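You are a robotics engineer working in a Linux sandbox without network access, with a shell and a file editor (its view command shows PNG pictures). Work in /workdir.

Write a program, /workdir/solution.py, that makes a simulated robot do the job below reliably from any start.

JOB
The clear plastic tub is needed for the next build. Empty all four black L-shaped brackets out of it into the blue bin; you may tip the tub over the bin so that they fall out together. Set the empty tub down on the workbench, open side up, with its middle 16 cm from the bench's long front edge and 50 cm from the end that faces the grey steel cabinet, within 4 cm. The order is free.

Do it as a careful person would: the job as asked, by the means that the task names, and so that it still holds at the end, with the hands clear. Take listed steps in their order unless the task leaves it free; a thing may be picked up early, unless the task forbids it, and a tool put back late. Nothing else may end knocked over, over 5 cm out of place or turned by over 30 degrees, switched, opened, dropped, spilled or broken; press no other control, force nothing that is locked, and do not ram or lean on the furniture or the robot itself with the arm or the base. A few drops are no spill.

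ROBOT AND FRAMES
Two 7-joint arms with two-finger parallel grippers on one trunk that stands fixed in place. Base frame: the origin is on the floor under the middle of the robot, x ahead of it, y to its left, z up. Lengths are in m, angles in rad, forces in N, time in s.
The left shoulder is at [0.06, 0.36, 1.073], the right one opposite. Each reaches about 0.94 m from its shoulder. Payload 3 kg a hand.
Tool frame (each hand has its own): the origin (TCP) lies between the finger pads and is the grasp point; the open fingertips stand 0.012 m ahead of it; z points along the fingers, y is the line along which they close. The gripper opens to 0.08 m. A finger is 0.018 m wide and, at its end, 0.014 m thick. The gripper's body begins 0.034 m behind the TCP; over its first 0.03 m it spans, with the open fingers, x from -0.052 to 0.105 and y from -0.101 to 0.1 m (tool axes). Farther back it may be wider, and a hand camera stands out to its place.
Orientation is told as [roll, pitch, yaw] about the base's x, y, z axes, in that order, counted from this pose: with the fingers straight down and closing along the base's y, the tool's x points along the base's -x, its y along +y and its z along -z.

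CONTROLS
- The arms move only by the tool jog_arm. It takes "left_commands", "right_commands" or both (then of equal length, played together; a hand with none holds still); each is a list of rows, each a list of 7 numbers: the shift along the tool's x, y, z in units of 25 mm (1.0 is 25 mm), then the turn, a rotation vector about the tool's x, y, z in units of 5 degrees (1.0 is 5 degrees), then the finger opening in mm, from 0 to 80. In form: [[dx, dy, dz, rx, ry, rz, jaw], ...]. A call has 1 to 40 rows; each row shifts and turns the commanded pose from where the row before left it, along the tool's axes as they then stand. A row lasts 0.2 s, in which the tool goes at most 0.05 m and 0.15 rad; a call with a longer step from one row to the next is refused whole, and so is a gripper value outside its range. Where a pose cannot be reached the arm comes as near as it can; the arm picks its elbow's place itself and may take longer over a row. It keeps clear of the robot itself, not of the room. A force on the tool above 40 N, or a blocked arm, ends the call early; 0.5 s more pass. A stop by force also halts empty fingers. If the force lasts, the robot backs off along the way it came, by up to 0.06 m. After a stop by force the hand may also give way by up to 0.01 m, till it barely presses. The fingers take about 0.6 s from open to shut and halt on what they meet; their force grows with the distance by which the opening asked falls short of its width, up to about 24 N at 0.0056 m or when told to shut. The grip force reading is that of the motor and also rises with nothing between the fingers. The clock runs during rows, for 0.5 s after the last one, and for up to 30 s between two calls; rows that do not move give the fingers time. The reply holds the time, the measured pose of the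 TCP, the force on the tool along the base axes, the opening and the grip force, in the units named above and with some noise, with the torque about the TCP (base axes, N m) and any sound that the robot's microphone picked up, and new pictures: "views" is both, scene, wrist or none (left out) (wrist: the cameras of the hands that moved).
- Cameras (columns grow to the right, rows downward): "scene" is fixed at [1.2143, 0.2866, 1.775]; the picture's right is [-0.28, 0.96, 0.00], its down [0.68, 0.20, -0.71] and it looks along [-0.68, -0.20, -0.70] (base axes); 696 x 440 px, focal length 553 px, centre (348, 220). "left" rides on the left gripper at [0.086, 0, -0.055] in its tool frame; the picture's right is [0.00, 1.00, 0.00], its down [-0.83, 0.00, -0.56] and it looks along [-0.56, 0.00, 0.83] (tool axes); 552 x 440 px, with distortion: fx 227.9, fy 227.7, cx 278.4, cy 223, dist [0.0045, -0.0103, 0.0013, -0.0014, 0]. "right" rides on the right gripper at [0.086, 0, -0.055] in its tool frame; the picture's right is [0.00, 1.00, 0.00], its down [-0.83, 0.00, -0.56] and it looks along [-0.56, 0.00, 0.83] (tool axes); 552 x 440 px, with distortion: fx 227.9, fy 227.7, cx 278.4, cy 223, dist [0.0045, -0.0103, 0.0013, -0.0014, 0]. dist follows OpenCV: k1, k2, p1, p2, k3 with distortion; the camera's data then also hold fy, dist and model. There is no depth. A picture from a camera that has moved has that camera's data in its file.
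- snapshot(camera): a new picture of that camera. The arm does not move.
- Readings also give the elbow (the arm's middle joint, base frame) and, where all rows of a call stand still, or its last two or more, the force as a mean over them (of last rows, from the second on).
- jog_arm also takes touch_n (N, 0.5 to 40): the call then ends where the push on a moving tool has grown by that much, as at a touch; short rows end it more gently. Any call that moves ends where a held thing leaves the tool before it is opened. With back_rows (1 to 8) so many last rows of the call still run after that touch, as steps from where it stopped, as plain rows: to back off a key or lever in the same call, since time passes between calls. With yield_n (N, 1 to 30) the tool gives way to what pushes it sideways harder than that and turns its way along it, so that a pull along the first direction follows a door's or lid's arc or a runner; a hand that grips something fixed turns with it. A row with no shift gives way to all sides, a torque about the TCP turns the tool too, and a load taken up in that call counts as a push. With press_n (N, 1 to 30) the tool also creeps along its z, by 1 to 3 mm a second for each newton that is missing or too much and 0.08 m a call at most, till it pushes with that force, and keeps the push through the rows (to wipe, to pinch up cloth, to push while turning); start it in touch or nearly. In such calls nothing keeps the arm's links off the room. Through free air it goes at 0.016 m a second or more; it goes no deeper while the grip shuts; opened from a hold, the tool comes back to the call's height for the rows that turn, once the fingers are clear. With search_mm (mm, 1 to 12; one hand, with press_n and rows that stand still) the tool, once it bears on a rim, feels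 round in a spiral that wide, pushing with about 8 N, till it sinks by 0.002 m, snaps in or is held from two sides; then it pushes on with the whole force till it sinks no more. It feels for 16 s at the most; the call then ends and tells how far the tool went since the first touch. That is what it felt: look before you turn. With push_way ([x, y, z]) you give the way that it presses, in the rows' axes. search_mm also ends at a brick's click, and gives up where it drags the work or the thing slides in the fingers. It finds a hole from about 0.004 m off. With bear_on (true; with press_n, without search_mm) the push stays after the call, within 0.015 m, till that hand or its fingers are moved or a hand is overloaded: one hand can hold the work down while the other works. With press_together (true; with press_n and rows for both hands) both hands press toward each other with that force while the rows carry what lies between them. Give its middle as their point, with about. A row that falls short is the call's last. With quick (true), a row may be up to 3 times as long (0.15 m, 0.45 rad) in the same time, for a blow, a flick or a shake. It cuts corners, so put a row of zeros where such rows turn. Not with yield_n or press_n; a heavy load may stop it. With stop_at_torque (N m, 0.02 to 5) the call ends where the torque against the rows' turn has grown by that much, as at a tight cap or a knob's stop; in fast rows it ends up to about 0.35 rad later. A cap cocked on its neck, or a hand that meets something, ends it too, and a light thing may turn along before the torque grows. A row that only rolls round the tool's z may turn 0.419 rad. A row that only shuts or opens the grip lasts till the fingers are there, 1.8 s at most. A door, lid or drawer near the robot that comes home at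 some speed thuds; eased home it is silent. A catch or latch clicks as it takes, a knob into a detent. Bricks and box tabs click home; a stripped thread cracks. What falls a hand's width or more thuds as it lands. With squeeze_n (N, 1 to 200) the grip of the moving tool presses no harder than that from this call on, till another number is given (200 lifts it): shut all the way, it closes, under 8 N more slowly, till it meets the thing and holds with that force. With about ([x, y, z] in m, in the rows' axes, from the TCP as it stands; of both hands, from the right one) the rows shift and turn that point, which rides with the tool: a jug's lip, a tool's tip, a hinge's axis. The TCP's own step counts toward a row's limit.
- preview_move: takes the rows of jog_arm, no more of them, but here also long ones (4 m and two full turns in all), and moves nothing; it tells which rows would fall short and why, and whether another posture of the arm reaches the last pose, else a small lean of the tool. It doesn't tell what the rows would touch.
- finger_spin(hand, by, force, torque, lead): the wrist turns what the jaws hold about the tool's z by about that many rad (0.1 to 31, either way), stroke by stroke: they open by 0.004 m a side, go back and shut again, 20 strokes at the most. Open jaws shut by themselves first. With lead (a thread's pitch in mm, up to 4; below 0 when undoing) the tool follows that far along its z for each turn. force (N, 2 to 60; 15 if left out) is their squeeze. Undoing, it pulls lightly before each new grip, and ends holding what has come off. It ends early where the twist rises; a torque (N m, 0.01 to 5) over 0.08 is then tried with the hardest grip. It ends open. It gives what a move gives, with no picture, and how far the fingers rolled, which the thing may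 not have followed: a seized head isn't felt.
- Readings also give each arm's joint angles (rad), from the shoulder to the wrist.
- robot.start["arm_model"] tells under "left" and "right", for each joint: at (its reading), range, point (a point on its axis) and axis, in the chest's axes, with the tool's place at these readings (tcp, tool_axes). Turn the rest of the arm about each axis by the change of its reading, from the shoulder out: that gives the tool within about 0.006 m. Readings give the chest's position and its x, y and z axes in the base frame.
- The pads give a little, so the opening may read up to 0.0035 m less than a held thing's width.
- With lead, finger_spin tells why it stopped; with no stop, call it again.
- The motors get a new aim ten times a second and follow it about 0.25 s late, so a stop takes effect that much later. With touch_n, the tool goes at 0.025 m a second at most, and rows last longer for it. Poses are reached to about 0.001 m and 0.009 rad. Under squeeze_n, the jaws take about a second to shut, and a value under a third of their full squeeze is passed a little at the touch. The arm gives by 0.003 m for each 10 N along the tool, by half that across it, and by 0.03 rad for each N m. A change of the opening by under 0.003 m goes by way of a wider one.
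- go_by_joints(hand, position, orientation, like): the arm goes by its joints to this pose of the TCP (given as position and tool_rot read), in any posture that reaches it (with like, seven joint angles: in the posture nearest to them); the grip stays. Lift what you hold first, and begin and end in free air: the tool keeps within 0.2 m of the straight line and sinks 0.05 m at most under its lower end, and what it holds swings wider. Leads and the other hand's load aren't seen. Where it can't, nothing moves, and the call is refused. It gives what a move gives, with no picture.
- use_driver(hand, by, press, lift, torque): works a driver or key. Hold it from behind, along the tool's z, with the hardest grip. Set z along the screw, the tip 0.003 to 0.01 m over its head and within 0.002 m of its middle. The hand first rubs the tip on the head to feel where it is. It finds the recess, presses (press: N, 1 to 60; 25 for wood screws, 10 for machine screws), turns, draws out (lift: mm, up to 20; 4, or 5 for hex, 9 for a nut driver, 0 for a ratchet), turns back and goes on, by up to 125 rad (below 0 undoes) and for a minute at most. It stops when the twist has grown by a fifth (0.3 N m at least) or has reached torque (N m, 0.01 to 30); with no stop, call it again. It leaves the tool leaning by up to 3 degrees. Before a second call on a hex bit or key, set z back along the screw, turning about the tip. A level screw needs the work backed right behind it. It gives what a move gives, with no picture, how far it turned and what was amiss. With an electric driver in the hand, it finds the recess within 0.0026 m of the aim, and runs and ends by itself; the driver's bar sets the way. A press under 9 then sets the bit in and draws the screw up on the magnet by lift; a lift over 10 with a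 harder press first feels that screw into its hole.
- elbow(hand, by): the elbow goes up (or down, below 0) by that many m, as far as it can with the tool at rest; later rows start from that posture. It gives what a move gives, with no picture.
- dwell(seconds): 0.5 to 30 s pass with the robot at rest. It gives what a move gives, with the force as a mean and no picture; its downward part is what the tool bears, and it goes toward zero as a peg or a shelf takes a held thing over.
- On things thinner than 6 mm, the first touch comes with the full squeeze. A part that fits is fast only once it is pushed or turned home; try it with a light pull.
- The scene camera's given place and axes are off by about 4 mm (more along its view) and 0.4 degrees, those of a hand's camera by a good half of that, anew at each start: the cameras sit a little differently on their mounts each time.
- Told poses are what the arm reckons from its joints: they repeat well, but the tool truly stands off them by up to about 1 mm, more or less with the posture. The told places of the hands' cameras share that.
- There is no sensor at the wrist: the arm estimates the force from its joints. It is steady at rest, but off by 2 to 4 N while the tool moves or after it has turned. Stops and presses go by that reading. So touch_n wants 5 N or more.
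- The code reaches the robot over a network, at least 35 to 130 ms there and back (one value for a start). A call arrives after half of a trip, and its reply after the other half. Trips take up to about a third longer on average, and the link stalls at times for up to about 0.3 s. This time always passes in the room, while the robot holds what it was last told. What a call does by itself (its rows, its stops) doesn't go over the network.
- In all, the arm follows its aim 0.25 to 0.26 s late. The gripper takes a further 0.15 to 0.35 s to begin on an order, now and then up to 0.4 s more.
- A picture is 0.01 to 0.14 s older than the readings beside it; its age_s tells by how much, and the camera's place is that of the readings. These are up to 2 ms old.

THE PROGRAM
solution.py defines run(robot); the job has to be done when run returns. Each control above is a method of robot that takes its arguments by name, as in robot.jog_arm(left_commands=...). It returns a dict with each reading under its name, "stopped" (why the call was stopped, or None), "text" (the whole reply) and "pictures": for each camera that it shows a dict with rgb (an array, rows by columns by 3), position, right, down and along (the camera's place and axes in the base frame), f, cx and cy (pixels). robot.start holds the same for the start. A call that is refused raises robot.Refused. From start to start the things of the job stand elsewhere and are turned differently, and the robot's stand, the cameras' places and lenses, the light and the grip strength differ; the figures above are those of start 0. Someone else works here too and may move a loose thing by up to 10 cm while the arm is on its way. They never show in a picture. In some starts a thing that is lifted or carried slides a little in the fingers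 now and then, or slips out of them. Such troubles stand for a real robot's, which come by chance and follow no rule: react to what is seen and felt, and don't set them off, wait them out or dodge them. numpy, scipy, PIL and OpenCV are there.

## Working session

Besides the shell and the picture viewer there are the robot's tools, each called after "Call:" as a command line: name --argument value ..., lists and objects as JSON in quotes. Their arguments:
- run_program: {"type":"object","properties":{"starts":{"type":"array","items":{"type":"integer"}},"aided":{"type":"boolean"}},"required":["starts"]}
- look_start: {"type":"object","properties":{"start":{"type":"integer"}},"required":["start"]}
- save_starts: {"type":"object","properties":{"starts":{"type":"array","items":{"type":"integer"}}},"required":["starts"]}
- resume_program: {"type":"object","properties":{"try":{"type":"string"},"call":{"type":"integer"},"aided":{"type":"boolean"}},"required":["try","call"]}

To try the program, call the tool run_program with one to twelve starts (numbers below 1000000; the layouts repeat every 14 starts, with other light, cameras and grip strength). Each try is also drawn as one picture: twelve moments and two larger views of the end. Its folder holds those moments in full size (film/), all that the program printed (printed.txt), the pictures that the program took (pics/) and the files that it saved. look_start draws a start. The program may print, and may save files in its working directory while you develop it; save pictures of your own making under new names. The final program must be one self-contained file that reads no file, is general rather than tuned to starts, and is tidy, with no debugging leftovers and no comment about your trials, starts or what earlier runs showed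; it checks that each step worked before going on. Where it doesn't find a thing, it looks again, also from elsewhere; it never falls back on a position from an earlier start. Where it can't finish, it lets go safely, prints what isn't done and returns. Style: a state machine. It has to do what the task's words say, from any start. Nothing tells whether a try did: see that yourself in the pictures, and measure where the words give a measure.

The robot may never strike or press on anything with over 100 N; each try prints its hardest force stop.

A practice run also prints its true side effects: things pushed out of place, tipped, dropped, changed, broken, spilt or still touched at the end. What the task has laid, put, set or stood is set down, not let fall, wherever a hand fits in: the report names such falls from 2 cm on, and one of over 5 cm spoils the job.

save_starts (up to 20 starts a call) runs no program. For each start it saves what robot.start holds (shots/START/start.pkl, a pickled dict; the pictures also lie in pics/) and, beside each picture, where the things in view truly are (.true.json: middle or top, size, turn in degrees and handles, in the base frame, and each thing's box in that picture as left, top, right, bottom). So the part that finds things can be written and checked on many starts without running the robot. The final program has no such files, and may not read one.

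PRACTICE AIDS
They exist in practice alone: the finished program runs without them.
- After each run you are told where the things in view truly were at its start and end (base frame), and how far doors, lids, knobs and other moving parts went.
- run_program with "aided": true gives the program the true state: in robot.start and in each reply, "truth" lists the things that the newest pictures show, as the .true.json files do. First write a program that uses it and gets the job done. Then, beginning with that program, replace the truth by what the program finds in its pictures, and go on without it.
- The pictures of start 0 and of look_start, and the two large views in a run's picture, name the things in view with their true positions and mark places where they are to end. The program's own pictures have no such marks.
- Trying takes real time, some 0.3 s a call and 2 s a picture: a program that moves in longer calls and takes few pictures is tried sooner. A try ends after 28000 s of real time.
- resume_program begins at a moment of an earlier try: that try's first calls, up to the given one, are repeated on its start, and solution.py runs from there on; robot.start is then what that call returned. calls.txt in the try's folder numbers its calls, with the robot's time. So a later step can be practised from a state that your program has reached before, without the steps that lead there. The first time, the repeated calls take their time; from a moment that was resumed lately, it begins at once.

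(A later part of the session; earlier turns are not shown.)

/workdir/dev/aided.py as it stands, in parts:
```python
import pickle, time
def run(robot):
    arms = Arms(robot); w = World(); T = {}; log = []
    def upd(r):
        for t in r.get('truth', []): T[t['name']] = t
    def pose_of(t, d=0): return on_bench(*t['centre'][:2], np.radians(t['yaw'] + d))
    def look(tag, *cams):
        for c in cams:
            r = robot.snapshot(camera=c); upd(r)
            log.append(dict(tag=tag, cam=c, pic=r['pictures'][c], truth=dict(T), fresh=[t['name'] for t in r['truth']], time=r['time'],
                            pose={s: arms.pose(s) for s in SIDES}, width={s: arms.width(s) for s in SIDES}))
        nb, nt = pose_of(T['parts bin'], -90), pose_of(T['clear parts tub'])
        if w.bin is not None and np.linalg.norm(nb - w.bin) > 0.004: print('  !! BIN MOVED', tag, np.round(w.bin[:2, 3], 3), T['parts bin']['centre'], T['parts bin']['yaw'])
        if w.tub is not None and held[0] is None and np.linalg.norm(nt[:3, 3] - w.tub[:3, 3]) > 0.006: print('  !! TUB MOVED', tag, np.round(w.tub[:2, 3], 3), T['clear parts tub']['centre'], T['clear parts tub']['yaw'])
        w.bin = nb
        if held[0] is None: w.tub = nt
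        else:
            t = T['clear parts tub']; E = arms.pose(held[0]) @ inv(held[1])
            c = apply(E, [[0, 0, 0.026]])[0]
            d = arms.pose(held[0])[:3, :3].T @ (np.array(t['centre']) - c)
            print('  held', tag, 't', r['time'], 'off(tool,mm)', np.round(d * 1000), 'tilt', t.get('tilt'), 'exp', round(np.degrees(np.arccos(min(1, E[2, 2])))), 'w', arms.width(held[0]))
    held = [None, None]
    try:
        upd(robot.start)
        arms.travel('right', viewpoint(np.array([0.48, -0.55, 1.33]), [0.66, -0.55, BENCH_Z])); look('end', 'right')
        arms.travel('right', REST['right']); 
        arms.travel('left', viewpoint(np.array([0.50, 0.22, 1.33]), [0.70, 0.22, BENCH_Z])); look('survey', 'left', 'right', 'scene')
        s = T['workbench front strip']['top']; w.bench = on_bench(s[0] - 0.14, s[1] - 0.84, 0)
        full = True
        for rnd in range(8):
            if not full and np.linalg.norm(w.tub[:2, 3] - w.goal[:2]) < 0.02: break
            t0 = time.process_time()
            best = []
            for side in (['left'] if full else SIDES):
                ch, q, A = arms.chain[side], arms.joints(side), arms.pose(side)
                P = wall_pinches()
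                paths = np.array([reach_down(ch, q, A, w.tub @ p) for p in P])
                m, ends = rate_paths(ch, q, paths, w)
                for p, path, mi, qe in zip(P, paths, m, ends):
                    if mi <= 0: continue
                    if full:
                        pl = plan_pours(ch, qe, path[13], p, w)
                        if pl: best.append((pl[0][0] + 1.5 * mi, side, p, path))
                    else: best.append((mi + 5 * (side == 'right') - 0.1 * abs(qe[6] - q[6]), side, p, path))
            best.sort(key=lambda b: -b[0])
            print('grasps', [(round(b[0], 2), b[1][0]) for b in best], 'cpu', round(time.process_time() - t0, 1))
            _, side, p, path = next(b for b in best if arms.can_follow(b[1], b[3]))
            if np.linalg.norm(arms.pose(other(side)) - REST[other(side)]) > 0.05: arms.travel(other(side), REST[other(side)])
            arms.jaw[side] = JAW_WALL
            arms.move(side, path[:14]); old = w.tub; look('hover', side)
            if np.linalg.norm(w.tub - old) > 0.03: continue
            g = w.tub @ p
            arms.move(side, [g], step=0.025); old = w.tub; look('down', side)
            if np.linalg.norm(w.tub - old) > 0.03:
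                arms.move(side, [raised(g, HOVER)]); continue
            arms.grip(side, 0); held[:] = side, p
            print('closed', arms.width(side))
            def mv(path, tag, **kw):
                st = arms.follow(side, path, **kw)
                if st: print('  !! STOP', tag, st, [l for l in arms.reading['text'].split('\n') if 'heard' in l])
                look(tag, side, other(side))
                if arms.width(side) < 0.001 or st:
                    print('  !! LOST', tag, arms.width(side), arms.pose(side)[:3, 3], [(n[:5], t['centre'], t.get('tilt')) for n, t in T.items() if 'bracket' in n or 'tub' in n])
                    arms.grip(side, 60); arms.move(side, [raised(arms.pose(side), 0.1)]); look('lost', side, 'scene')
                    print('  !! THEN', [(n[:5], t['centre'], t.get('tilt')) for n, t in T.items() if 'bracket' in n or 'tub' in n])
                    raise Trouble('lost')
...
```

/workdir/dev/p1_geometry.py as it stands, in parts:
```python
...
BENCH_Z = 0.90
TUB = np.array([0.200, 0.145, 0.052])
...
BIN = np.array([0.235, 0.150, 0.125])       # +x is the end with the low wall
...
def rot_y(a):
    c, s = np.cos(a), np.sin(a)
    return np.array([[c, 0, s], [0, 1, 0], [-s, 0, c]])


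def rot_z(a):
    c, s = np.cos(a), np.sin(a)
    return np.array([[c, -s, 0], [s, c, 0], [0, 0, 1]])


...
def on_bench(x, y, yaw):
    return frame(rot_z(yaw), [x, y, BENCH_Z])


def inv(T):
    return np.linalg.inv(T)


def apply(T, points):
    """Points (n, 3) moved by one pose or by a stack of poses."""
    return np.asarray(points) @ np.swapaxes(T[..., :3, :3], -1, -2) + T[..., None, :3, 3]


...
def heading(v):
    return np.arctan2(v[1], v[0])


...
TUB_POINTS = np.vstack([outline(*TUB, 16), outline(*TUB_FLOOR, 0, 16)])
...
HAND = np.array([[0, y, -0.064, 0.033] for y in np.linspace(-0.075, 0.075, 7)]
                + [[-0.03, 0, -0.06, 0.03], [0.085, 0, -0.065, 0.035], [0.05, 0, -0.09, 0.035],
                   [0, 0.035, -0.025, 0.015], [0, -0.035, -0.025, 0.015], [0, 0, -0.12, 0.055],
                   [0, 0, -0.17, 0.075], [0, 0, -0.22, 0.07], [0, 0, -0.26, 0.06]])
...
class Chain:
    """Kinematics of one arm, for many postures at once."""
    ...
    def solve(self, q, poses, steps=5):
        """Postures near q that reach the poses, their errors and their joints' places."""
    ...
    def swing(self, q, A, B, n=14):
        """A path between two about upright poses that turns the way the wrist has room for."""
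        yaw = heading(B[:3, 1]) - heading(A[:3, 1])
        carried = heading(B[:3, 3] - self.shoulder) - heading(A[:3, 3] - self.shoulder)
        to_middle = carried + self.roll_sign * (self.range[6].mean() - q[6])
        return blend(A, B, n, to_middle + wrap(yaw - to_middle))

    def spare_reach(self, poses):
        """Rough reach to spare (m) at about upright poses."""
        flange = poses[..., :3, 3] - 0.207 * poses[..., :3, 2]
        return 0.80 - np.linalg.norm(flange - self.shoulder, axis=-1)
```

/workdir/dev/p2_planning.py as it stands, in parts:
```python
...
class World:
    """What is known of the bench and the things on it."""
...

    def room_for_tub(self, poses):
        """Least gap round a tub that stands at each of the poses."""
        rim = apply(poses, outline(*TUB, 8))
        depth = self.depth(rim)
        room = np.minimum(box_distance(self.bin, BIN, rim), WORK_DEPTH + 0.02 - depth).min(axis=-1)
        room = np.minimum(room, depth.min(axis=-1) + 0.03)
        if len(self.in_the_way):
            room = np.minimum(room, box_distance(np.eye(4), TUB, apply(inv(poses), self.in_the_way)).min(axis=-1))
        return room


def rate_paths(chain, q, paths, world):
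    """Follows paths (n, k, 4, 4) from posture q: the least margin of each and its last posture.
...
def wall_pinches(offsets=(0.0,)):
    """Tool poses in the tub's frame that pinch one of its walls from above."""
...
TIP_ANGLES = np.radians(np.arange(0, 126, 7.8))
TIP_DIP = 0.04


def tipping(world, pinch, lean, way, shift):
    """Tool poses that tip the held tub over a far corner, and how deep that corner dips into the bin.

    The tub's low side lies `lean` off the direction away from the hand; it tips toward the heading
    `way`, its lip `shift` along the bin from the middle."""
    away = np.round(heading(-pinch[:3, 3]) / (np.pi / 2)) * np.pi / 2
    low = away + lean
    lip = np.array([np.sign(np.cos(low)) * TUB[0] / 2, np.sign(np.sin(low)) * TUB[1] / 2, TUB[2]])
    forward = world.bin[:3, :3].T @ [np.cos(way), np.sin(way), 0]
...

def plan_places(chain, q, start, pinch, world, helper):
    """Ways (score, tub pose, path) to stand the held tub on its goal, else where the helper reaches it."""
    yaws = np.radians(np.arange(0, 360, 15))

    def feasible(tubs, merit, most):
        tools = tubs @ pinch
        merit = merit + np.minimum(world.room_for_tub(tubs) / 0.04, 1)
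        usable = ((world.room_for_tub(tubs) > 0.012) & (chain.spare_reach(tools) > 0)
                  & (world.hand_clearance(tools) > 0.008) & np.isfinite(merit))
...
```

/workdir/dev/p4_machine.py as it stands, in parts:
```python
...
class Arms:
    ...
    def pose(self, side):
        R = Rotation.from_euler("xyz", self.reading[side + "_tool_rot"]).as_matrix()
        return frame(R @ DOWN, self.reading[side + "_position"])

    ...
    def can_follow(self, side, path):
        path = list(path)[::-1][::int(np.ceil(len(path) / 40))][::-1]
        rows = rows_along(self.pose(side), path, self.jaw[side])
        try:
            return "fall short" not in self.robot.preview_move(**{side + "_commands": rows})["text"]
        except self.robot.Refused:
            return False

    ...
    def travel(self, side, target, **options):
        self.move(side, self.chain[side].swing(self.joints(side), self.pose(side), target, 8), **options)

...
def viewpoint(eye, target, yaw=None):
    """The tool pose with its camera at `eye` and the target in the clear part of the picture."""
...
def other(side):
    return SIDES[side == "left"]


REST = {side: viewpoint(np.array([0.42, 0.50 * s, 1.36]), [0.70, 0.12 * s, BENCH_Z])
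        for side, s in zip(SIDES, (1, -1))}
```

Call:
run_program --starts '[9,3]' --aided true

```text
start 9: the program crashed; ended at 4 s after 2 calls; force stops 0; side effects: none; picture: runs/005_start9/film.png
truly, at the start (base frame, m): short camera bracket middle [0.825, 0.246, 0.917], turned 86.0 degrees; parts bin middle [0.824, -0.029, 0.962], turned -7.0 degrees; long camera bracket middle [0.831, 0.326, 0.917], turned 86.0 degrees; tiny camera bracket middle [0.779, 0.33, 0.917], turned 86.0 degrees; medium camera bracket middle [0.773, 0.25, 0.917], turned 86.0 degrees; clear parts tub middle [0.803, 0.288, 0.926], turned 86.0 degrees; workbench front strip top [0.74, 0.07, 0.9], turned -90.0 degrees
truly, at the end (base frame, m): short camera bracket middle [0.825, 0.246, 0.917], turned 86.0 degrees; parts bin middle [0.824, -0.029, 0.962], turned -7.0 degrees; long camera bracket middle [0.831, 0.326, 0.917], turned 86.0 degrees; tiny camera bracket middle [0.779, 0.33, 0.917], turned 86.0 degrees; medium camera bracket middle [0.773, 0.25, 0.917], turned 86.0 degrees; clear parts tub middle [0.803, 0.288, 0.926], turned 86.0 degrees; workbench front strip top [0.74, 0.07, 0.9], turned -90.0 degrees
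Traceback (most recent call last):
  File "solution.py", line 475, in run
    arms.travel('right', viewpoint(np.array([0.48, -0.55, 1.33]), [0.66, -0.55, BENCH_Z])); look('end', 'right')
                                                                                            ~~~~^^^^^^^^^^^^^^^^
  File "solution.py", line 460, in look
    log.append(dict(tag=tag, cam=c, pic=r['pictures'][c], truth=dict(T), fresh=[t['name'] for t in r['truth']], time=r['time'],
                                                                                                                     ~^^^^^^^^
KeyError: 'time'

start 3: the program crashed; ended at 4 s after 2 calls; force stops 0; side effects: none; picture: runs/005_start3/film.png
truly, at the start (base frame, m): short camera bracket middle [0.608, 0.321, 0.917], turned -91.0 degrees; parts bin middle [0.634, -0.026, 0.962], turned 14.0 degrees; long camera bracket middle [0.608, 0.241, 0.917], turned -91.0 degrees; tiny camera bracket middle [0.66, 0.241, 0.917], turned -91.0 degrees; medium camera bracket middle [0.66, 0.321, 0.917], turned -91.0 degrees; clear parts tub middle [0.633, 0.281, 0.926], turned -91.0 degrees; workbench front strip top [0.64, 0.02, 0.9], turned -90.0 degrees
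truly, at the end (base frame, m): short camera bracket middle [0.608, 0.321, 0.917], turned -91.0 degrees; parts bin middle [0.634, -0.026, 0.962], turned 14.0 degrees; long camera bracket middle [0.608, 0.241, 0.917], turned -91.0 degrees; tiny camera bracket middle [0.66, 0.241, 0.917], turned -91.0 degrees; medium camera bracket middle [0.66, 0.321, 0.917], turned -91.0 degrees; clear parts tub middle [0.633, 0.281, 0.926], turned -91.0 degrees; workbench front strip top [0.64, 0.02, 0.9], turned -90.0 degrees
Traceback (most recent call last):
  File "solution.py", line 475, in run
    arms.travel('right', viewpoint(np.array([0.48, -0.55, 1.33]), [0.66, -0.55, BENCH_Z])); look('end', 'right')
                                                                                            ~~~~^^^^^^^^^^^^^^^^
  File "solution.py", line 460, in look
    log.append(dict(tag=tag, cam=c, pic=r['pictures'][c], truth=dict(T), fresh=[t['name'] for t in r['truth']], time=r['time'],
                                                                                                                     ~^^^^^^^^
KeyError: 'time'
```

```bash
cd /workdir/dev && sed -i "s/time=r\['time'\]/time=arms.reading['time']/; s/'t', r\['time'\]/'t', arms.reading['time']/" aided.py && cat p1_geometry.py p2_planning.py p4_machine.py aided.py > ../solution.py
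```

```text
(no output)
```

Call:
run_program --starts '[9,3]' --aided true

```text
start 9: the program crashed; ended at 193 s after 188 calls; force stops 0; side effects: screw jig was pushed out of place; parts bin was pushed out of place; solder board was pushed out of place; picture: runs/006_start9/film.png
truly, at the start (base frame, m): short camera bracket middle [0.825, 0.246, 0.917], turned 86.0 degrees; parts bin middle [0.824, -0.029, 0.962], turned -7.0 degrees; long camera bracket middle [0.831, 0.326, 0.917], turned 86.0 degrees; tiny camera bracket middle [0.779, 0.33, 0.917], turned 86.0 degrees; medium camera bracket middle [0.773, 0.25, 0.917], turned 86.0 degrees; clear parts tub middle [0.803, 0.288, 0.926], turned 86.0 degrees; workbench front strip top [0.74, 0.07, 0.9], turned -90.0 degrees
truly, at the end (base frame, m): short camera bracket middle [0.765, -0.059, 0.909], turned -133.0 degrees; parts bin middle [0.932, -0.037, 0.962], turned -8.0 degrees; long camera bracket middle [0.795, -0.086, 0.908], turned -140.0 degrees; tiny camera bracket middle [0.693, -0.065, 0.909], turned 116.0 degrees; medium camera bracket middle [0.633, 0.104, 0.913], turned 20.0 degrees; clear parts tub middle [0.714, 0.163, 0.937], turned 0.0 degrees; workbench front strip top [0.74, 0.07, 0.9], turned -90.0 degrees; brushless motor middle [0.97, 0.24, 0.923], turned -90.0 degrees; carbon motor plate middle [1.05, 0.041, 0.921], turned -98.0 degrees; assembly jig middle [1.051, 0.041, 0.91], turned -98.0 degrees; battery pack middle [1.125, 0.15, 0.925], turned -8.0 degrees; short red lead middle [1.029, -0.115, 0.916], turned -97.0 degrees; battery pack middle [1.149, 0.085, 0.925], turned 3.0 degrees; battery pack middle [1.14, 0.225, 0.925], turned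 11.0 degrees; soldering iron middle [1.097, -0.051, 0.938], turned -179.0 degrees; clamped circuit board middle [1.025, -0.152, 0.909], turned -98.0 degrees
truly, parts that move: near jig screw turns from 0 (shut) to 612 (open) degrees: 0 at the start, 0 to 0 on the way, 0 at the end
ouch True 0.0152
grasps [(np.float64(5.57), 'r'), (np.float64(1.0), 'l'), (np.float64(0.97), 'l'), (np.float64(0.82), 'l'), (np.float64(0.7), 'l'), (np.float64(0.66), 'l'), (np.float64(-0.28), 'l')] cpu 0.1
closed 0.0029
  held lift t 140.2 off(tool,mm) [ 1. -2. -3.] tilt 4 exp 1 w 0.0027
place left 0 of 150 score 6.0 [0.715 0.158] goal [ 0.76 -0.27] cpu 0.3
  held over t 143.9 off(tool,mm) [ 0. -2. -4.] tilt 4 exp 0 w 0.0027
  held low t 145.8 off(tool,mm) [ 1. -2. -3.] tilt 4 exp 0 w 0.0027
touch True 0.0089
  !! TUB MOVED set [0.715 0.158] [0.713, 0.164, 0.936] 0.0
grasps [(np.float64(5.57), 'r'), (np.float64(1.0), 'l'), (np.float64(0.96), 'l'), (np.float64(0.82), 'l'), (np.float64(0.7), 'l'), (np.float64(0.66), 'l'), (np.float64(-0.28), 'l')] cpu 0.1
closed 0.0039
  held lift t 160.2 off(tool,mm) [-0. -2.  2.] tilt 3 exp 1 w 0.0027
place left 0 of 150 score 6.0 [0.715 0.158] goal [ 0.76 -0.27] cpu 0.3
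  held over t 163.9 off(tool,mm) [ 0. -2.  2.] tilt 2 exp 0 w 0.0027
  held low t 165.8 off(tool,mm) [-0. -2.  3.] tilt 2 exp 0 w 0.0027
touch True 0.015
grasps [(np.float64(5.59), 'r'), (np.float64(1.0), 'l'), (np.float64(0.96), 'l'), (np.float64(0.82), 'l'), (np.float64(0.7), 'l'), (np.float64(0.66), 'l'), (np.float64(-0.29), 'l')] cpu 0.1
closed 0.0041
  held lift t 179.3 off(tool,mm) [ 1. -2.  2.] tilt 2 exp 1 w 0.0027
place left 0 of 150 score 6.0 [0.715 0.158] goal [ 0.76 -0.27] cpu 0.3
  held over t 183.1 off(tool,mm) [ 1. -2.  1.] tilt 2 exp 0 w 0.0027
  held low t 185.1 off(tool,mm) [ 0. -1.  2.] tilt 2 exp 0 w 0.0027
touch True 0.015
Traceback (most recent call last):
  File "solution.py", line 546, in run
    arms.travel(side, viewpoint(np.array([*(w.bin[:2, 3] - [0.08, 0]), 1.28]), w.bin[:3, 3])); look('bin', side)
    ~~~~~~~~~~~^^^^^^^^^^^^^^^^^^^^^^^^^^^^^^^^^^^^^^^^^^^^^^^^^^^^^^^^^^^^^^^^^^^^^^^^^^^^^^
  File "solution.py", line 422, in travel
    self.move(side, self.chain[side].swing(self.joints(side), self.pose(side), target, 8), **options)
    ~~~~~~~~~^^^^^^^^^^^^^^^^^^^^^^^^^^^^^^^^^^^^^^^^^^^^^^^^^^^^^^^^^^^^^^^^^^^^^^^^^^^^^^^^^^^^^^^^
  File "solution.py", line 419, in move
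    raise Trouble(f"the {side} hand did not arrive: {stopped or 'out of reach'}")
<run_path>.Trouble: the left hand did not arrive: out of reach

start 3: the program ran to its end; ended at 204 s after 178 calls; force stops 0; side effects: none; picture: runs/006_start3/film.png
truly, at the start (base frame, m): short camera bracket middle [0.608, 0.321, 0.917], turned -91.0 degrees; parts bin middle [0.634, -0.026, 0.962], turned 14.0 degrees; long camera bracket middle [0.608, 0.241, 0.917], turned -91.0 degrees; tiny camera bracket middle [0.66, 0.241, 0.917], turned -91.0 degrees; medium camera bracket middle [0.66, 0.321, 0.917], turned -91.0 degrees; clear parts tub middle [0.633, 0.281, 0.926], turned -91.0 degrees; workbench front strip top [0.64, 0.02, 0.9], turned -90.0 degrees
truly, at the end (base frame, m): short camera bracket middle [0.614, -0.008, 0.919], turned 84.0 degrees; parts bin middle [0.634, -0.026, 0.962], turned 14.0 degrees; long camera bracket middle [0.595, -0.051, 0.919], turned -67.0 degrees; tiny camera bracket middle [0.608, -0.04, 0.917], turned -34.0 degrees; medium camera bracket middle [0.632, -0.071, 0.929], turned 176.0 degrees; clear parts tub middle [0.617, 0.245, 0.926], turned -75.0 degrees
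 lift t 84.6 off(tool,mm) [-1.  1.  3.] tilt 2 exp 1 w 0.0026
place left 0 of 98 score 5.99 [0.615 0.244] goal [ 0.66 -0.32] cpu 0.3
  held over t 88.7 off(tool,mm) [-1.  1.  2.] tilt 1 exp 0 w 0.0026
  held low t 90.7 off(tool,mm) [-1.  1.  3.] tilt 1 exp 0 w 0.0026
touch True 0.0009
grasps [(np.float64(5.61), 'r'), (np.float64(0.99), 'l'), (np.float64(0.88), 'l'), (np.float64(0.68), 'l'), (np.float64(0.2), 'l'), (np.float64(-0.0), 'l')] cpu 0.1
closed 0.0026
  held lift t 106.9 off(tool,mm) [1. 1. 1.] tilt 2 exp 1 w 0.0026
place left 0 of 98 score 5.99 [0.615 0.244] goal [ 0.66 -0.32] cpu 0.2
  held over t 110.9 off(tool,mm) [1. 1. 2.] tilt 1 exp 0 w 0.0026
  held low t 112.9 off(tool,mm) [1. 1. 2.] tilt 1 exp 0 w 0.0026
touch True -0.0004
grasps [(np.float64(5.65), 'r'), (np.float64(0.99), 'l'), (np.float64(0.88), 'l'), (np.float64(0.68), 'l'), (np.float64(0.26), 'l'), (np.float64(-0.01), 'l')] cpu 0.1
  !! TUB MOVED down [0.615 0.245] [0.637, 0.311, 0.926] -75.0
grasps [(np.float64(0.98), 'l'), (np.float64(0.87), 'l'), (np.float64(0.67), 'l'), (np.float64(-0.07), 'l'), (np.float64(-0.08), 'l')] cpu 0.1
closed 0.0026
  held lift t 137.3 off(tool,mm) [-0.  1.  0.] tilt 2 exp 0 w 0.0026
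place left 0 of 98 score 5.99 [0.615 0.244] goal [ 0.66 -0.32] cpu 0.3
  held over t 142.2 off(tool,mm) [-0.  1.  1.] tilt 1 exp 0 w 0.0026
  held low t 144.3 off(tool,mm) [-1.  1.  1.] tilt 1 exp 0 w 0.0026
touch True -0.0005
grasps [(np.float64(5.63), 'r'), (np.float64(0.99), 'l'), (np.float64(0.88), 'l'), (np.float64(0.68), 'l'), (np.float64(0.23), 'l'), (np.float64(-0.01), 'l')] cpu 0.1
closed 0.0029
  held lift t 160.5 off(tool,mm) [0. 1. 2.] tilt 1 exp 0 w 0.0026
place left 0 of 98 score 5.99 [0.615 0.244] goal [ 0.66 -0.32] cpu 0.2
  held over t 164.5 off(tool,mm) [-0.  1.  2.] tilt 1 exp 0 w 0.0026
  held low t 166.5 off(tool,mm) [-0.  1.  2.] tilt 1 exp 0 w 0.0026
touch True 0.0001
grasps [(np.float64(5.68), 'r'), (np.float64(0.99), 'l'), (np.float64(0.88), 'l'), (np.float64(0.68), 'l'), (np.float64(0.26), 'l'), (np.float64(-0.02), 'l')] cpu 0.1
closed 0.0026
  held lift t 182.2 off(tool,mm) [-1.  1.  1.] tilt 1 exp 0 w 0.0026
place left 0 of 98 score 5.99 [0.615 0.244] goal [ 0.66 -0.32] cpu 0.3
  held over t 186.3 off(tool,mm) [-1.  1.  1.] tilt 1 exp 0 w 0.0026
  held low t 188.4 off(tool,mm) [-1.  1.  2.] tilt 1 exp 0 w 0.0026
touch True -0.0001
RESULT miss 0.567 [[-0.022, -0.015, 0.019], [0.015, -0.044, 0.019], [0.007, -0.029, 0.017], [0.043, -0.013, 0.029]]
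```

```bash
cd /workdir; head -24 runs/006_start9/printed.txt | sed 's/np.float64//g' | cut -c1-330; echo; head -14 runs/006_start3/printed.txt | sed 's/np.float64//g' | cut -c1-200; ls runs/006_start9 | head; cat > dev/show.py <<'EOF'
import sys,pickle
from PIL import Image, ImageDraw
run,a,b=sys.argv[1],int(sys.argv[2]),int(sys.argv[3]); sc=float(sys.argv[4]) if len(sys.argv)>4 else 0.7
log=pickle.load(open(run+'/log.pkl','rb'))[a:b]
w,h=int(552*sc),int(440*sc); cols=4
M=Image.new('RGB',(w*cols,h*((len(log)+cols-1)//cols)))
for k,e in enumerate(log):
    im=Image.fromarray(e['pic']['rgb']).resize((w,h),Image.LANCZOS); ImageDraw.Draw(im).text((3,3),f"{a+k} {e['tag']} {e['cam']}",fill='yellow')
    M.paste(im,((k%cols)*w,(k//cols)*h))
M.save('/workdir/view/m.png')
EOF
python3 dev/show.py runs/006_start9 0 16
```

```text
grasps [((3.48), 'l'), ((3.06), 'l'), ((2.49), 'l'), ((2.47), 'l')] cpu 0.6
closed 0.0026
  held lift t 19.3 off(tool,mm) [ 2. -1.  1.] tilt 2 exp 1 w 0.0027
pour 0 of 22 score 1.98 lowest -0.032
  held carry t 25.8 off(tool,mm) [ 0. -2.  1.] tilt 1 exp 0 w 0.0027
  !! BIN MOVED tip60 [ 0.824 -0.029] [0.927, -0.035, 0.962] -9.0
  held tip60 t 29.9 off(tool,mm) [-2. -1. -1.] tilt 60 exp 61 w 0.0028
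  !! BIN MOVED tip125 [ 0.927 -0.035] [0.93, -0.037, 0.962] -8.0
  held tip125 t 37.1 off(tool,mm) [-3. -1.  0.] tilt 125 exp 126 w 0.0027
q [ 1.009  0.545 -0.422  1.833 -2.304  1.45  -1.091]
  held untip t 41.2 off(tool,mm) [-1. -1.  0.] tilt 3 exp 0 w 0.0027
place left 0 of 150 score 6.0 [0.715 0.158] goal [ 0.76 -0.27] cpu 0.3
  held over t 45.1 off(tool,mm) [-1. -2.  1.] tilt 3 exp 0 w 0.0027
  held low t 47.0 off(tool,mm) [-0. -1. -1.] tilt 3 exp 1 w 0.0027
touch True 0.0159
grasps [((5.73), 'r'), ((1.0), 'l'), ((0.96), 'l'), ((0.82), 'l'), ((0.7), 'l'), ((0.66), 'l'), ((-0.32), 'l')] cpu 0.1
closed 0.0027
  held lift t 60.5 off(tool,mm) [ -1.  -2. -10.] tilt 8 exp 1 w 0.0027
place left 0 of 150 score 6.0 [0.715 0.158] goal [ 0.76 -0.27] cpu 0.3
  held over t 64.3 off(tool,mm) [ -0.  -2. -12.] tilt 8 exp 0 w 0.0027
  held low t 66.1 off(tool,mm) [ -0.  -2. -11.] tilt 8 exp 0 w 0.0027
touch True 0.0004
  !! TUB MOVED set [0.715 0.158] [0.713, 0.165, 0.936] 0.0
grasps [((5.55), 'r'), ((1.0), 'l'), ((0.96), 'l'), ((0.82), 'l'), ((0.7), 'l'), ((0.66), 'l'), ((-0.27), 'l')] cpu 0.1

grasps [((3.96), 'l'), ((3.76), 'l'), ((3.68), 'l'), ((3.38), 'l'), ((2.31), 'l'), ((2.12), 'l')] cpu 0.9
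closed 0.0029
  held lift t 20.7 off(tool,mm) [1. 1. 2.] tilt 2 exp 1 w 0.0026
pour 0 of 34 score 2.46 lowest -0.04
  held carry t 24.6 off(tool,mm) [1. 0. 1.] tilt 1 exp 1 w 0.0026
  held tip60 t 29.1 off(tool,mm) [1. 1. 1.] tilt 63 exp 63 w 0.0026
  held tip125 t 36.3 off(tool,mm) [ 1. -0.  1.] tilt 125 exp 125 w 0.0026
q [ 0.749  0.154  0.29   2.353 -2.058  1.939  1.628]
  held untip t 40.6 off(tool,mm) [1. 1. 1.] tilt 1 exp 0 w 0.0026
place left 0 of 104 score 5.99 [0.615 0.244] goal [ 0.66 -0.32] cpu 0.3
  held over t 44.6 off(tool,mm) [1. 1. 1.] tilt 1 exp 0 w 0.0026
  held low t 46.7 off(tool,mm) [1. 1. 1.] tilt 1 exp 0 w 0.0026
touch True -0.0005
grasps [((5.7), 'r'), ((0.99), 'l'), ((0.88), 'l'), ((0.68), 'l'), ((0.3), 'l'), ((-0.01), 'l')] cpu 0.1
calls.txt
film
film.png
log.pkl
pics
printed.txt
solution.py
```

View /workdir/view/m.png

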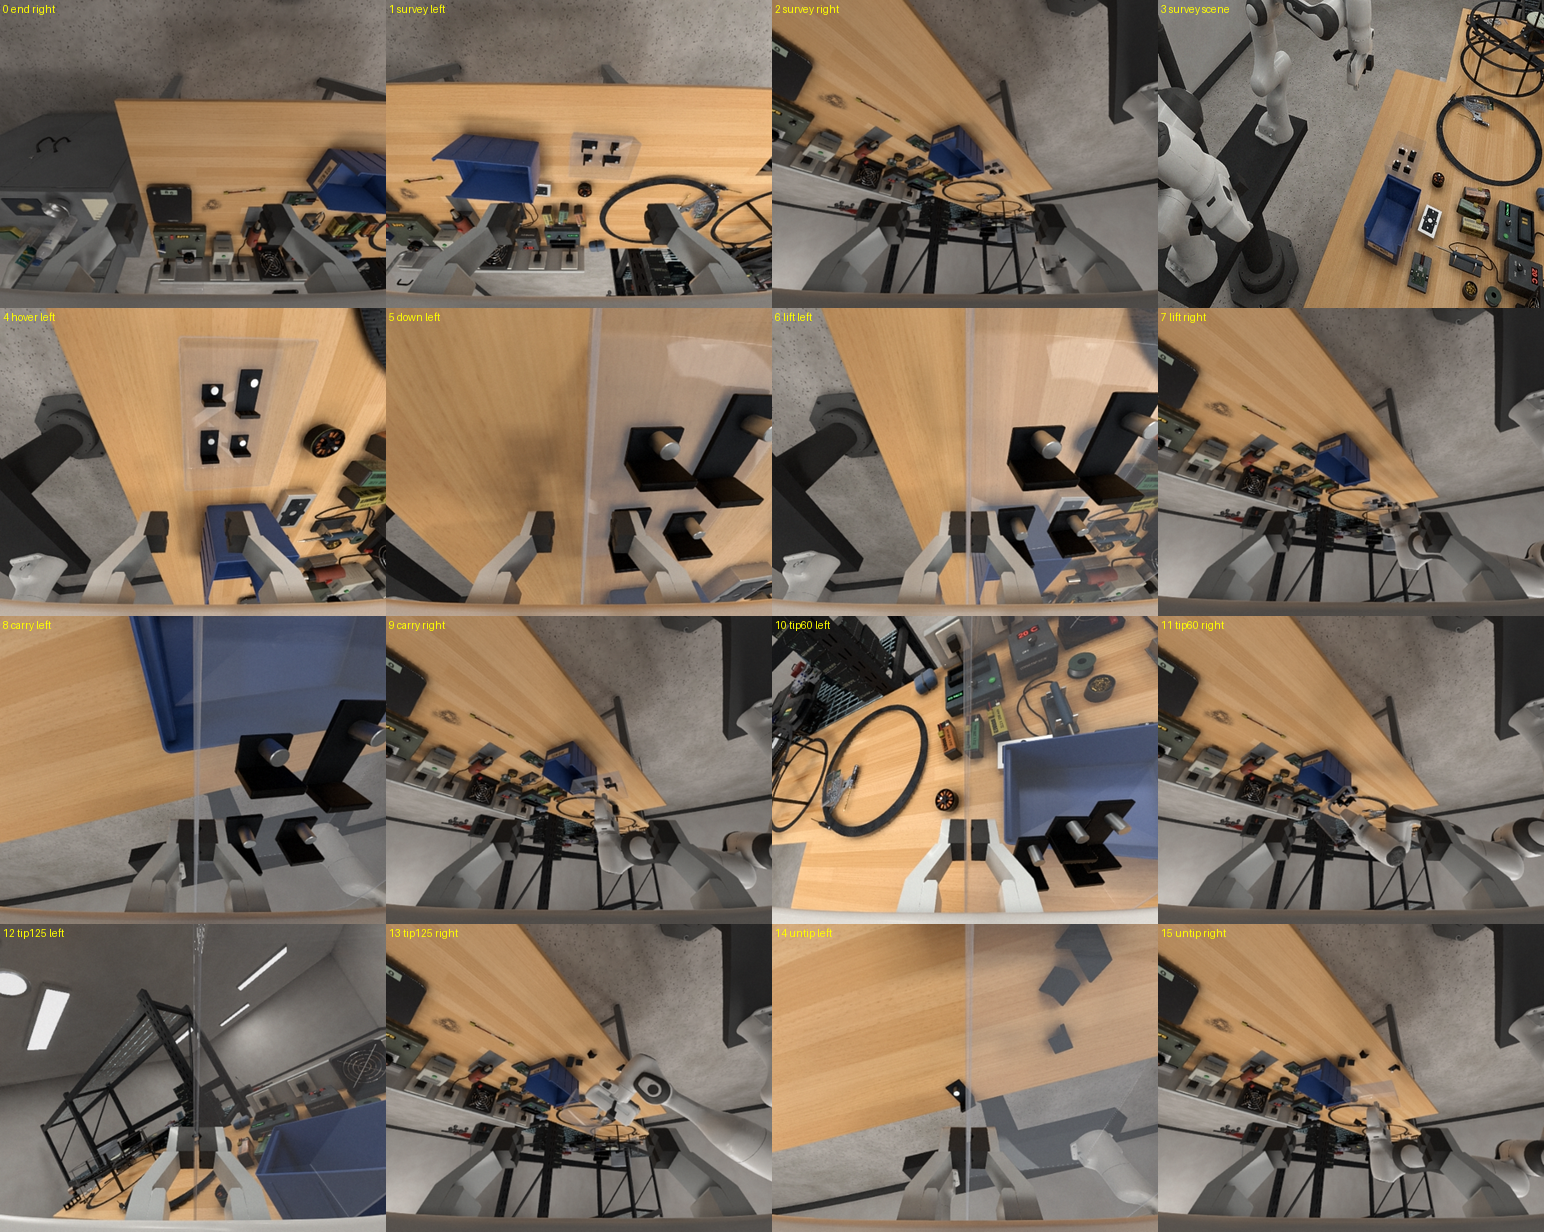

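```bash
cd /workdir/dev && cat > chk.py <<'EOF'
exec(open('p1_geometry.py').read()); exec(open('p2_planning.py').read())
import pickle
st=pickle.load(open('../shots/9/start.pkl','rb')); ch=Chain(st,'left')
log=pickle.load(open('../runs/006_start9/log.pkl','rb'))
w=World(); w.bench=on_bench(0.6,-0.77,0); w.bin=on_bench(0.824,-0.029,np.radians(-97)); w.tub=on_bench(0.803,0.288,np.radians(86))
A=log[6]['pose']['left']; P=wall_pinches(); p=P[np.argmin([np.linalg.norm((w.tub@x)[:3,:3]-A[:3,:3]) for x in P])]
q,_,_=ch.solve(ch.at[None],A[None],80)
sc,carry,tip=plan_pours(ch,q[0],A,p,w)[0]
for a,T in zip(TIP_ANGLES,tip):
    L=apply(inv(w.bin)@T@inv(p),TUB_POINTS); low=L[np.argmin(L[:,2])]
    print(round(np.degrees(a)),'lowest tub point in the bin frame',np.round(low,3),'<- outside the wall, under the rim' if low[2]<0.125 and abs(low[1])>0.075 else '')
EOF
python3 chk.py | head -10
python3 - <<'EOF'
s=open('p2_planning.py').read()
a=s.index('def tipping('); b=s.index('def plan_places(')
s=s[:a]+'''def tipping(chain, world, pinch, lean, way, shift):
    """Tool poses that tip the held tub over a far corner, and how deep that corner dips into the bin.

    The tub's low side lies `lean` off the direction away from the hand; it tips toward the heading
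    `way`, its lip `shift` along the bin from the middle."""
    away = np.round(heading(-pinch[:3, 3]) / (np.pi / 2)) * np.pi / 2
    low = away + lean
    lip = np.array([np.sign(np.cos(low)) * TUB[0] / 2, np.sign(np.sin(low)) * TUB[1] / 2, TUB[2]])
    forward = world.bin[:3, :3].T @ [np.cos(way), np.sin(way), 0]
    aim = apply(world.bin, [[shift - 0.01 - 0.015 * forward[0], 0.012 * forward[1], 0]])[0]
    tubs = np.tile(np.eye(4), (len(TIP_ANGLES), 1, 1))
    tubs[:, :3, :3] = [rot_z(way) @ rot_y(a) @ rot_z(-low) for a in TIP_ANGLES]
    tubs[:, :3, 3] = aim - tubs[:, :3, :3] @ lip
    tubs[:, 2, 3] += BIN[2] - apply(tubs, TUB_POINTS)[..., 2].min(axis=1) + BENCH_Z

    # Nothing leaves the tub below the safe tilt: till then it may be where the arm reaches with ease.
    early = np.clip((SAFE_TILT - TIP_ANGLES) / np.radians(45), 0, 1)[:, None]
    tubs[:, :2, 3] += early * (world.bin[:2, 3] - tubs[0, :2, 3])
    inward = chain.shoulder[:2] - tubs[:, :2, 3]
    inward /= np.linalg.norm(inward, axis=1)[:, None]
    tubs[:, :2, 3] += inward * np.clip(0.06 - chain.spare_reach(tubs @ pinch)[:, None], 0, 0.14 * early)

    # From then on the corner sinks into the bin, as far as tub and hand stay clear of its walls.
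    local = apply(inv(world.bin) @ tubs, TUB_POINTS)
    inset = (BIN[:2] / 2 - np.abs(local[..., :2])).min(axis=-1)
    late = np.clip((TIP_ANGLES - SAFE_TILT) / np.radians(20), 0, 1)[:, None]
    dip = np.clip((inset - 0.022) * 4, 0, late * (TIP_DIP + 0.02))
    lift = (BIN[2] + 0.02 - dip - local[..., 2]).max(axis=1)
    balls = apply(inv(world.bin) @ tubs @ pinch, HAND[:, :3])
    beside = np.linalg.norm(np.maximum(np.abs(balls[..., :2]) - BIN[:2] / 2, 0), axis=-1)
    keep = HAND[:, 3] + 0.025
    floor = np.where(beside < keep, BIN[2] + np.sqrt(np.maximum(keep ** 2 - beside ** 2, 0)), keep + 0.02)
    tubs[:, 2, 3] += np.maximum(lift, (floor - balls[..., 2]).max(axis=1))
    lip_height = apply(tubs, [lip])[:, 0, 2] - BENCH_Z
    leaving = (TIP_ANGLES > np.radians(80)) & (TIP_ANGLES < np.radians(112))
    return tubs @ pinch, BIN[2] - lip_height[leaving].mean()


def plan_pours(chain, q, start, pinch, world):
    """Ways (score, path to the bin, tipping path) to empty the held tub, the best first."""
    radial = heading(world.bin[:3, 3] - chain.shoulder)
    nearer = -np.sign(np.cos(heading(world.bin[:3, 0]) - radial))
    options = []
    for sign in (1, -1):
        for lean in np.radians([30, 45, 58]):
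            for way in np.radians(np.arange(75, 151, 15)):
                for shift in (0.0, 0.035 * nearer):
                    tip, dip = tipping(chain, world, pinch, sign * lean, radial + sign * way, shift)
                    merit = dip / TIP_DIP - abs(lean - np.pi / 4) - 8 * abs(shift)
                    options.append((merit, chain.swing(q, start, tip[0]), tip))
    paths = np.array([np.concatenate(o[1:]) for o in options])
    margins, _ = rate_paths(chain, q, paths, world)
    clear = world.gap_to_bin_walls(paths @ inv(pinch)).min(axis=1) > 0.012
    plans = [(merit + 1.5 * m, carry, tip) for m, ok, (merit, carry, tip) in zip(margins, clear, options)
             if m > 0 and ok]
    return sorted(plans, key=lambda plan: -plan[0])


'''+s[b:]
s=s.replace("TIP_DIP = 0.04\n","SAFE_TILT = TIP_ANGLES[8]\nTIP_DIP = 0.04\n")
s=s.replace('''    def room_for_tub(''','''    def gap_to_bin_walls(self, poses):
        """Least gap between the bin's walls and a tub at each of the poses."""
        local = apply(inv(self.bin) @ poses, TUB_POINTS)
        out = np.abs(local[..., :2]) - BIN[:2] / 2
        beside = np.linalg.norm(np.maximum(out, 0), axis=-1) - np.minimum(out.max(axis=-1), 0)
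        return np.hypot(beside, np.maximum(local[..., 2] - BIN[2], 0)).min(axis=-1)

    def room_for_tub(''')
open('p2_planning.py','w').write(s)

s=open('aided.py').read()
s=s.replace("def run(robot):\n","_out=open('notes.txt','w')\n_print=print\ndef print(*a): _print(*[str(x).replace('np.float64','') for x in a],file=_out,flush=True)\ndef run(robot):\n")
s=s.replace("""            _, side, p, path = next(b for b in best if arms.can_follow(b[1], b[3]))
            if np.linalg.norm(arms.pose(other(side)) - REST[other(side)]) > 0.05: arms.travel(other(side), REST[other(side)])
""","""            side = best[0][1]
            if np.linalg.norm(arms.pose(other(side)) - REST[other(side)]) > 0.05: arms.travel(other(side), REST[other(side)])
            _, side, p, path = next(b for b in best if b[1] == side and arms.can_follow(b[1], b[3]))
""")
s=s.replace("look(tag, side, other(side))","look(tag, side, *([other(side)] if tag in ('carry',) else []))")
s=s.replace("range(8)","range(5)")
s=s.replace("arms.travel(side, viewpoint(np.array([*(w.bin[:2, 3] - [0.08, 0]), 1.28]), w.bin[:3, 3])); look('bin', side)","arms.travel(side, viewpoint(np.array([*(w.bin[:2, 3] + 0.16 * (arms.chain[side].shoulder[:2] - w.bin[:2, 3])), 1.28]), w.bin[:3, 3])); look('bin', side)")
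s=s.replace("'tilt', t.get('tilt'), 'exp'","'fresh', 'clear parts tub' in log[-1]['fresh'], 'tilt', t.get('tilt'), 'exp'")
open('aided.py','w').write(s)
s=open('p4_machine.py').read()
s=s.replace("np.array([0.42, 0.50 * s, 1.36]), [0.70, 0.12 * s, BENCH_Z]","np.array([0.46, 0.56 * s, 1.42]), [0.66, 0.26 * s, BENCH_Z]")
open('p4_machine.py','w').write(s)
EOF
python3 chk.py | head -13; cat p1_geometry.py p2_planning.py p4_machine.py aided.py > ../solution.py
```

```text
0 lowest tub point in the bin frame [-0.087 -0.013  0.143] 
8 lowest tub point in the bin frame [ 0.012 -0.199  0.143] 
16 lowest tub point in the bin frame [ 0.001 -0.174  0.143] 
23 lowest tub point in the bin frame [-0.007 -0.138  0.118] <- outside the wall, under the rim
31 lowest tub point in the bin frame [-0.017 -0.106  0.115] <- outside the wall, under the rim
39 lowest tub point in the bin frame [-0.026 -0.072  0.112] 
47 lowest tub point in the bin frame [-0.034 -0.032  0.11 ] 
55 lowest tub point in the bin frame [-0.041  0.008  0.118] 
62 lowest tub point in the bin frame [-0.039  0.033  0.116] 
70 lowest tub point in the bin frame [-0.039  0.035  0.111] 
0 lowest tub point in the bin frame [-0.098 -0.013  0.145] 
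8 lowest tub point in the bin frame [ 0.016 -0.198  0.145] 
16 lowest tub point in the bin frame [ 0.019 -0.175  0.145] 
23 lowest tub point in the bin frame [ 0.012 -0.146  0.145] 
31 lowest tub point in the bin frame [ 0.    -0.115  0.145] 
39 lowest tub point in the bin frame [-0.01  -0.081  0.145] 
47 lowest tub point in the bin frame [-0.021 -0.047  0.145] 
55 lowest tub point in the bin frame [-0.03  -0.01   0.145] 
62 lowest tub point in the bin frame [-0.039  0.033  0.145] 
70 lowest tub point in the bin frame [-0.039  0.035  0.122] 
78 lowest tub point in the bin frame [-0.04   0.036  0.108] 
86 lowest tub point in the bin frame [-0.016 -0.011  0.102] 
94 lowest tub point in the bin frame [-0.016 -0.011  0.095] 
```

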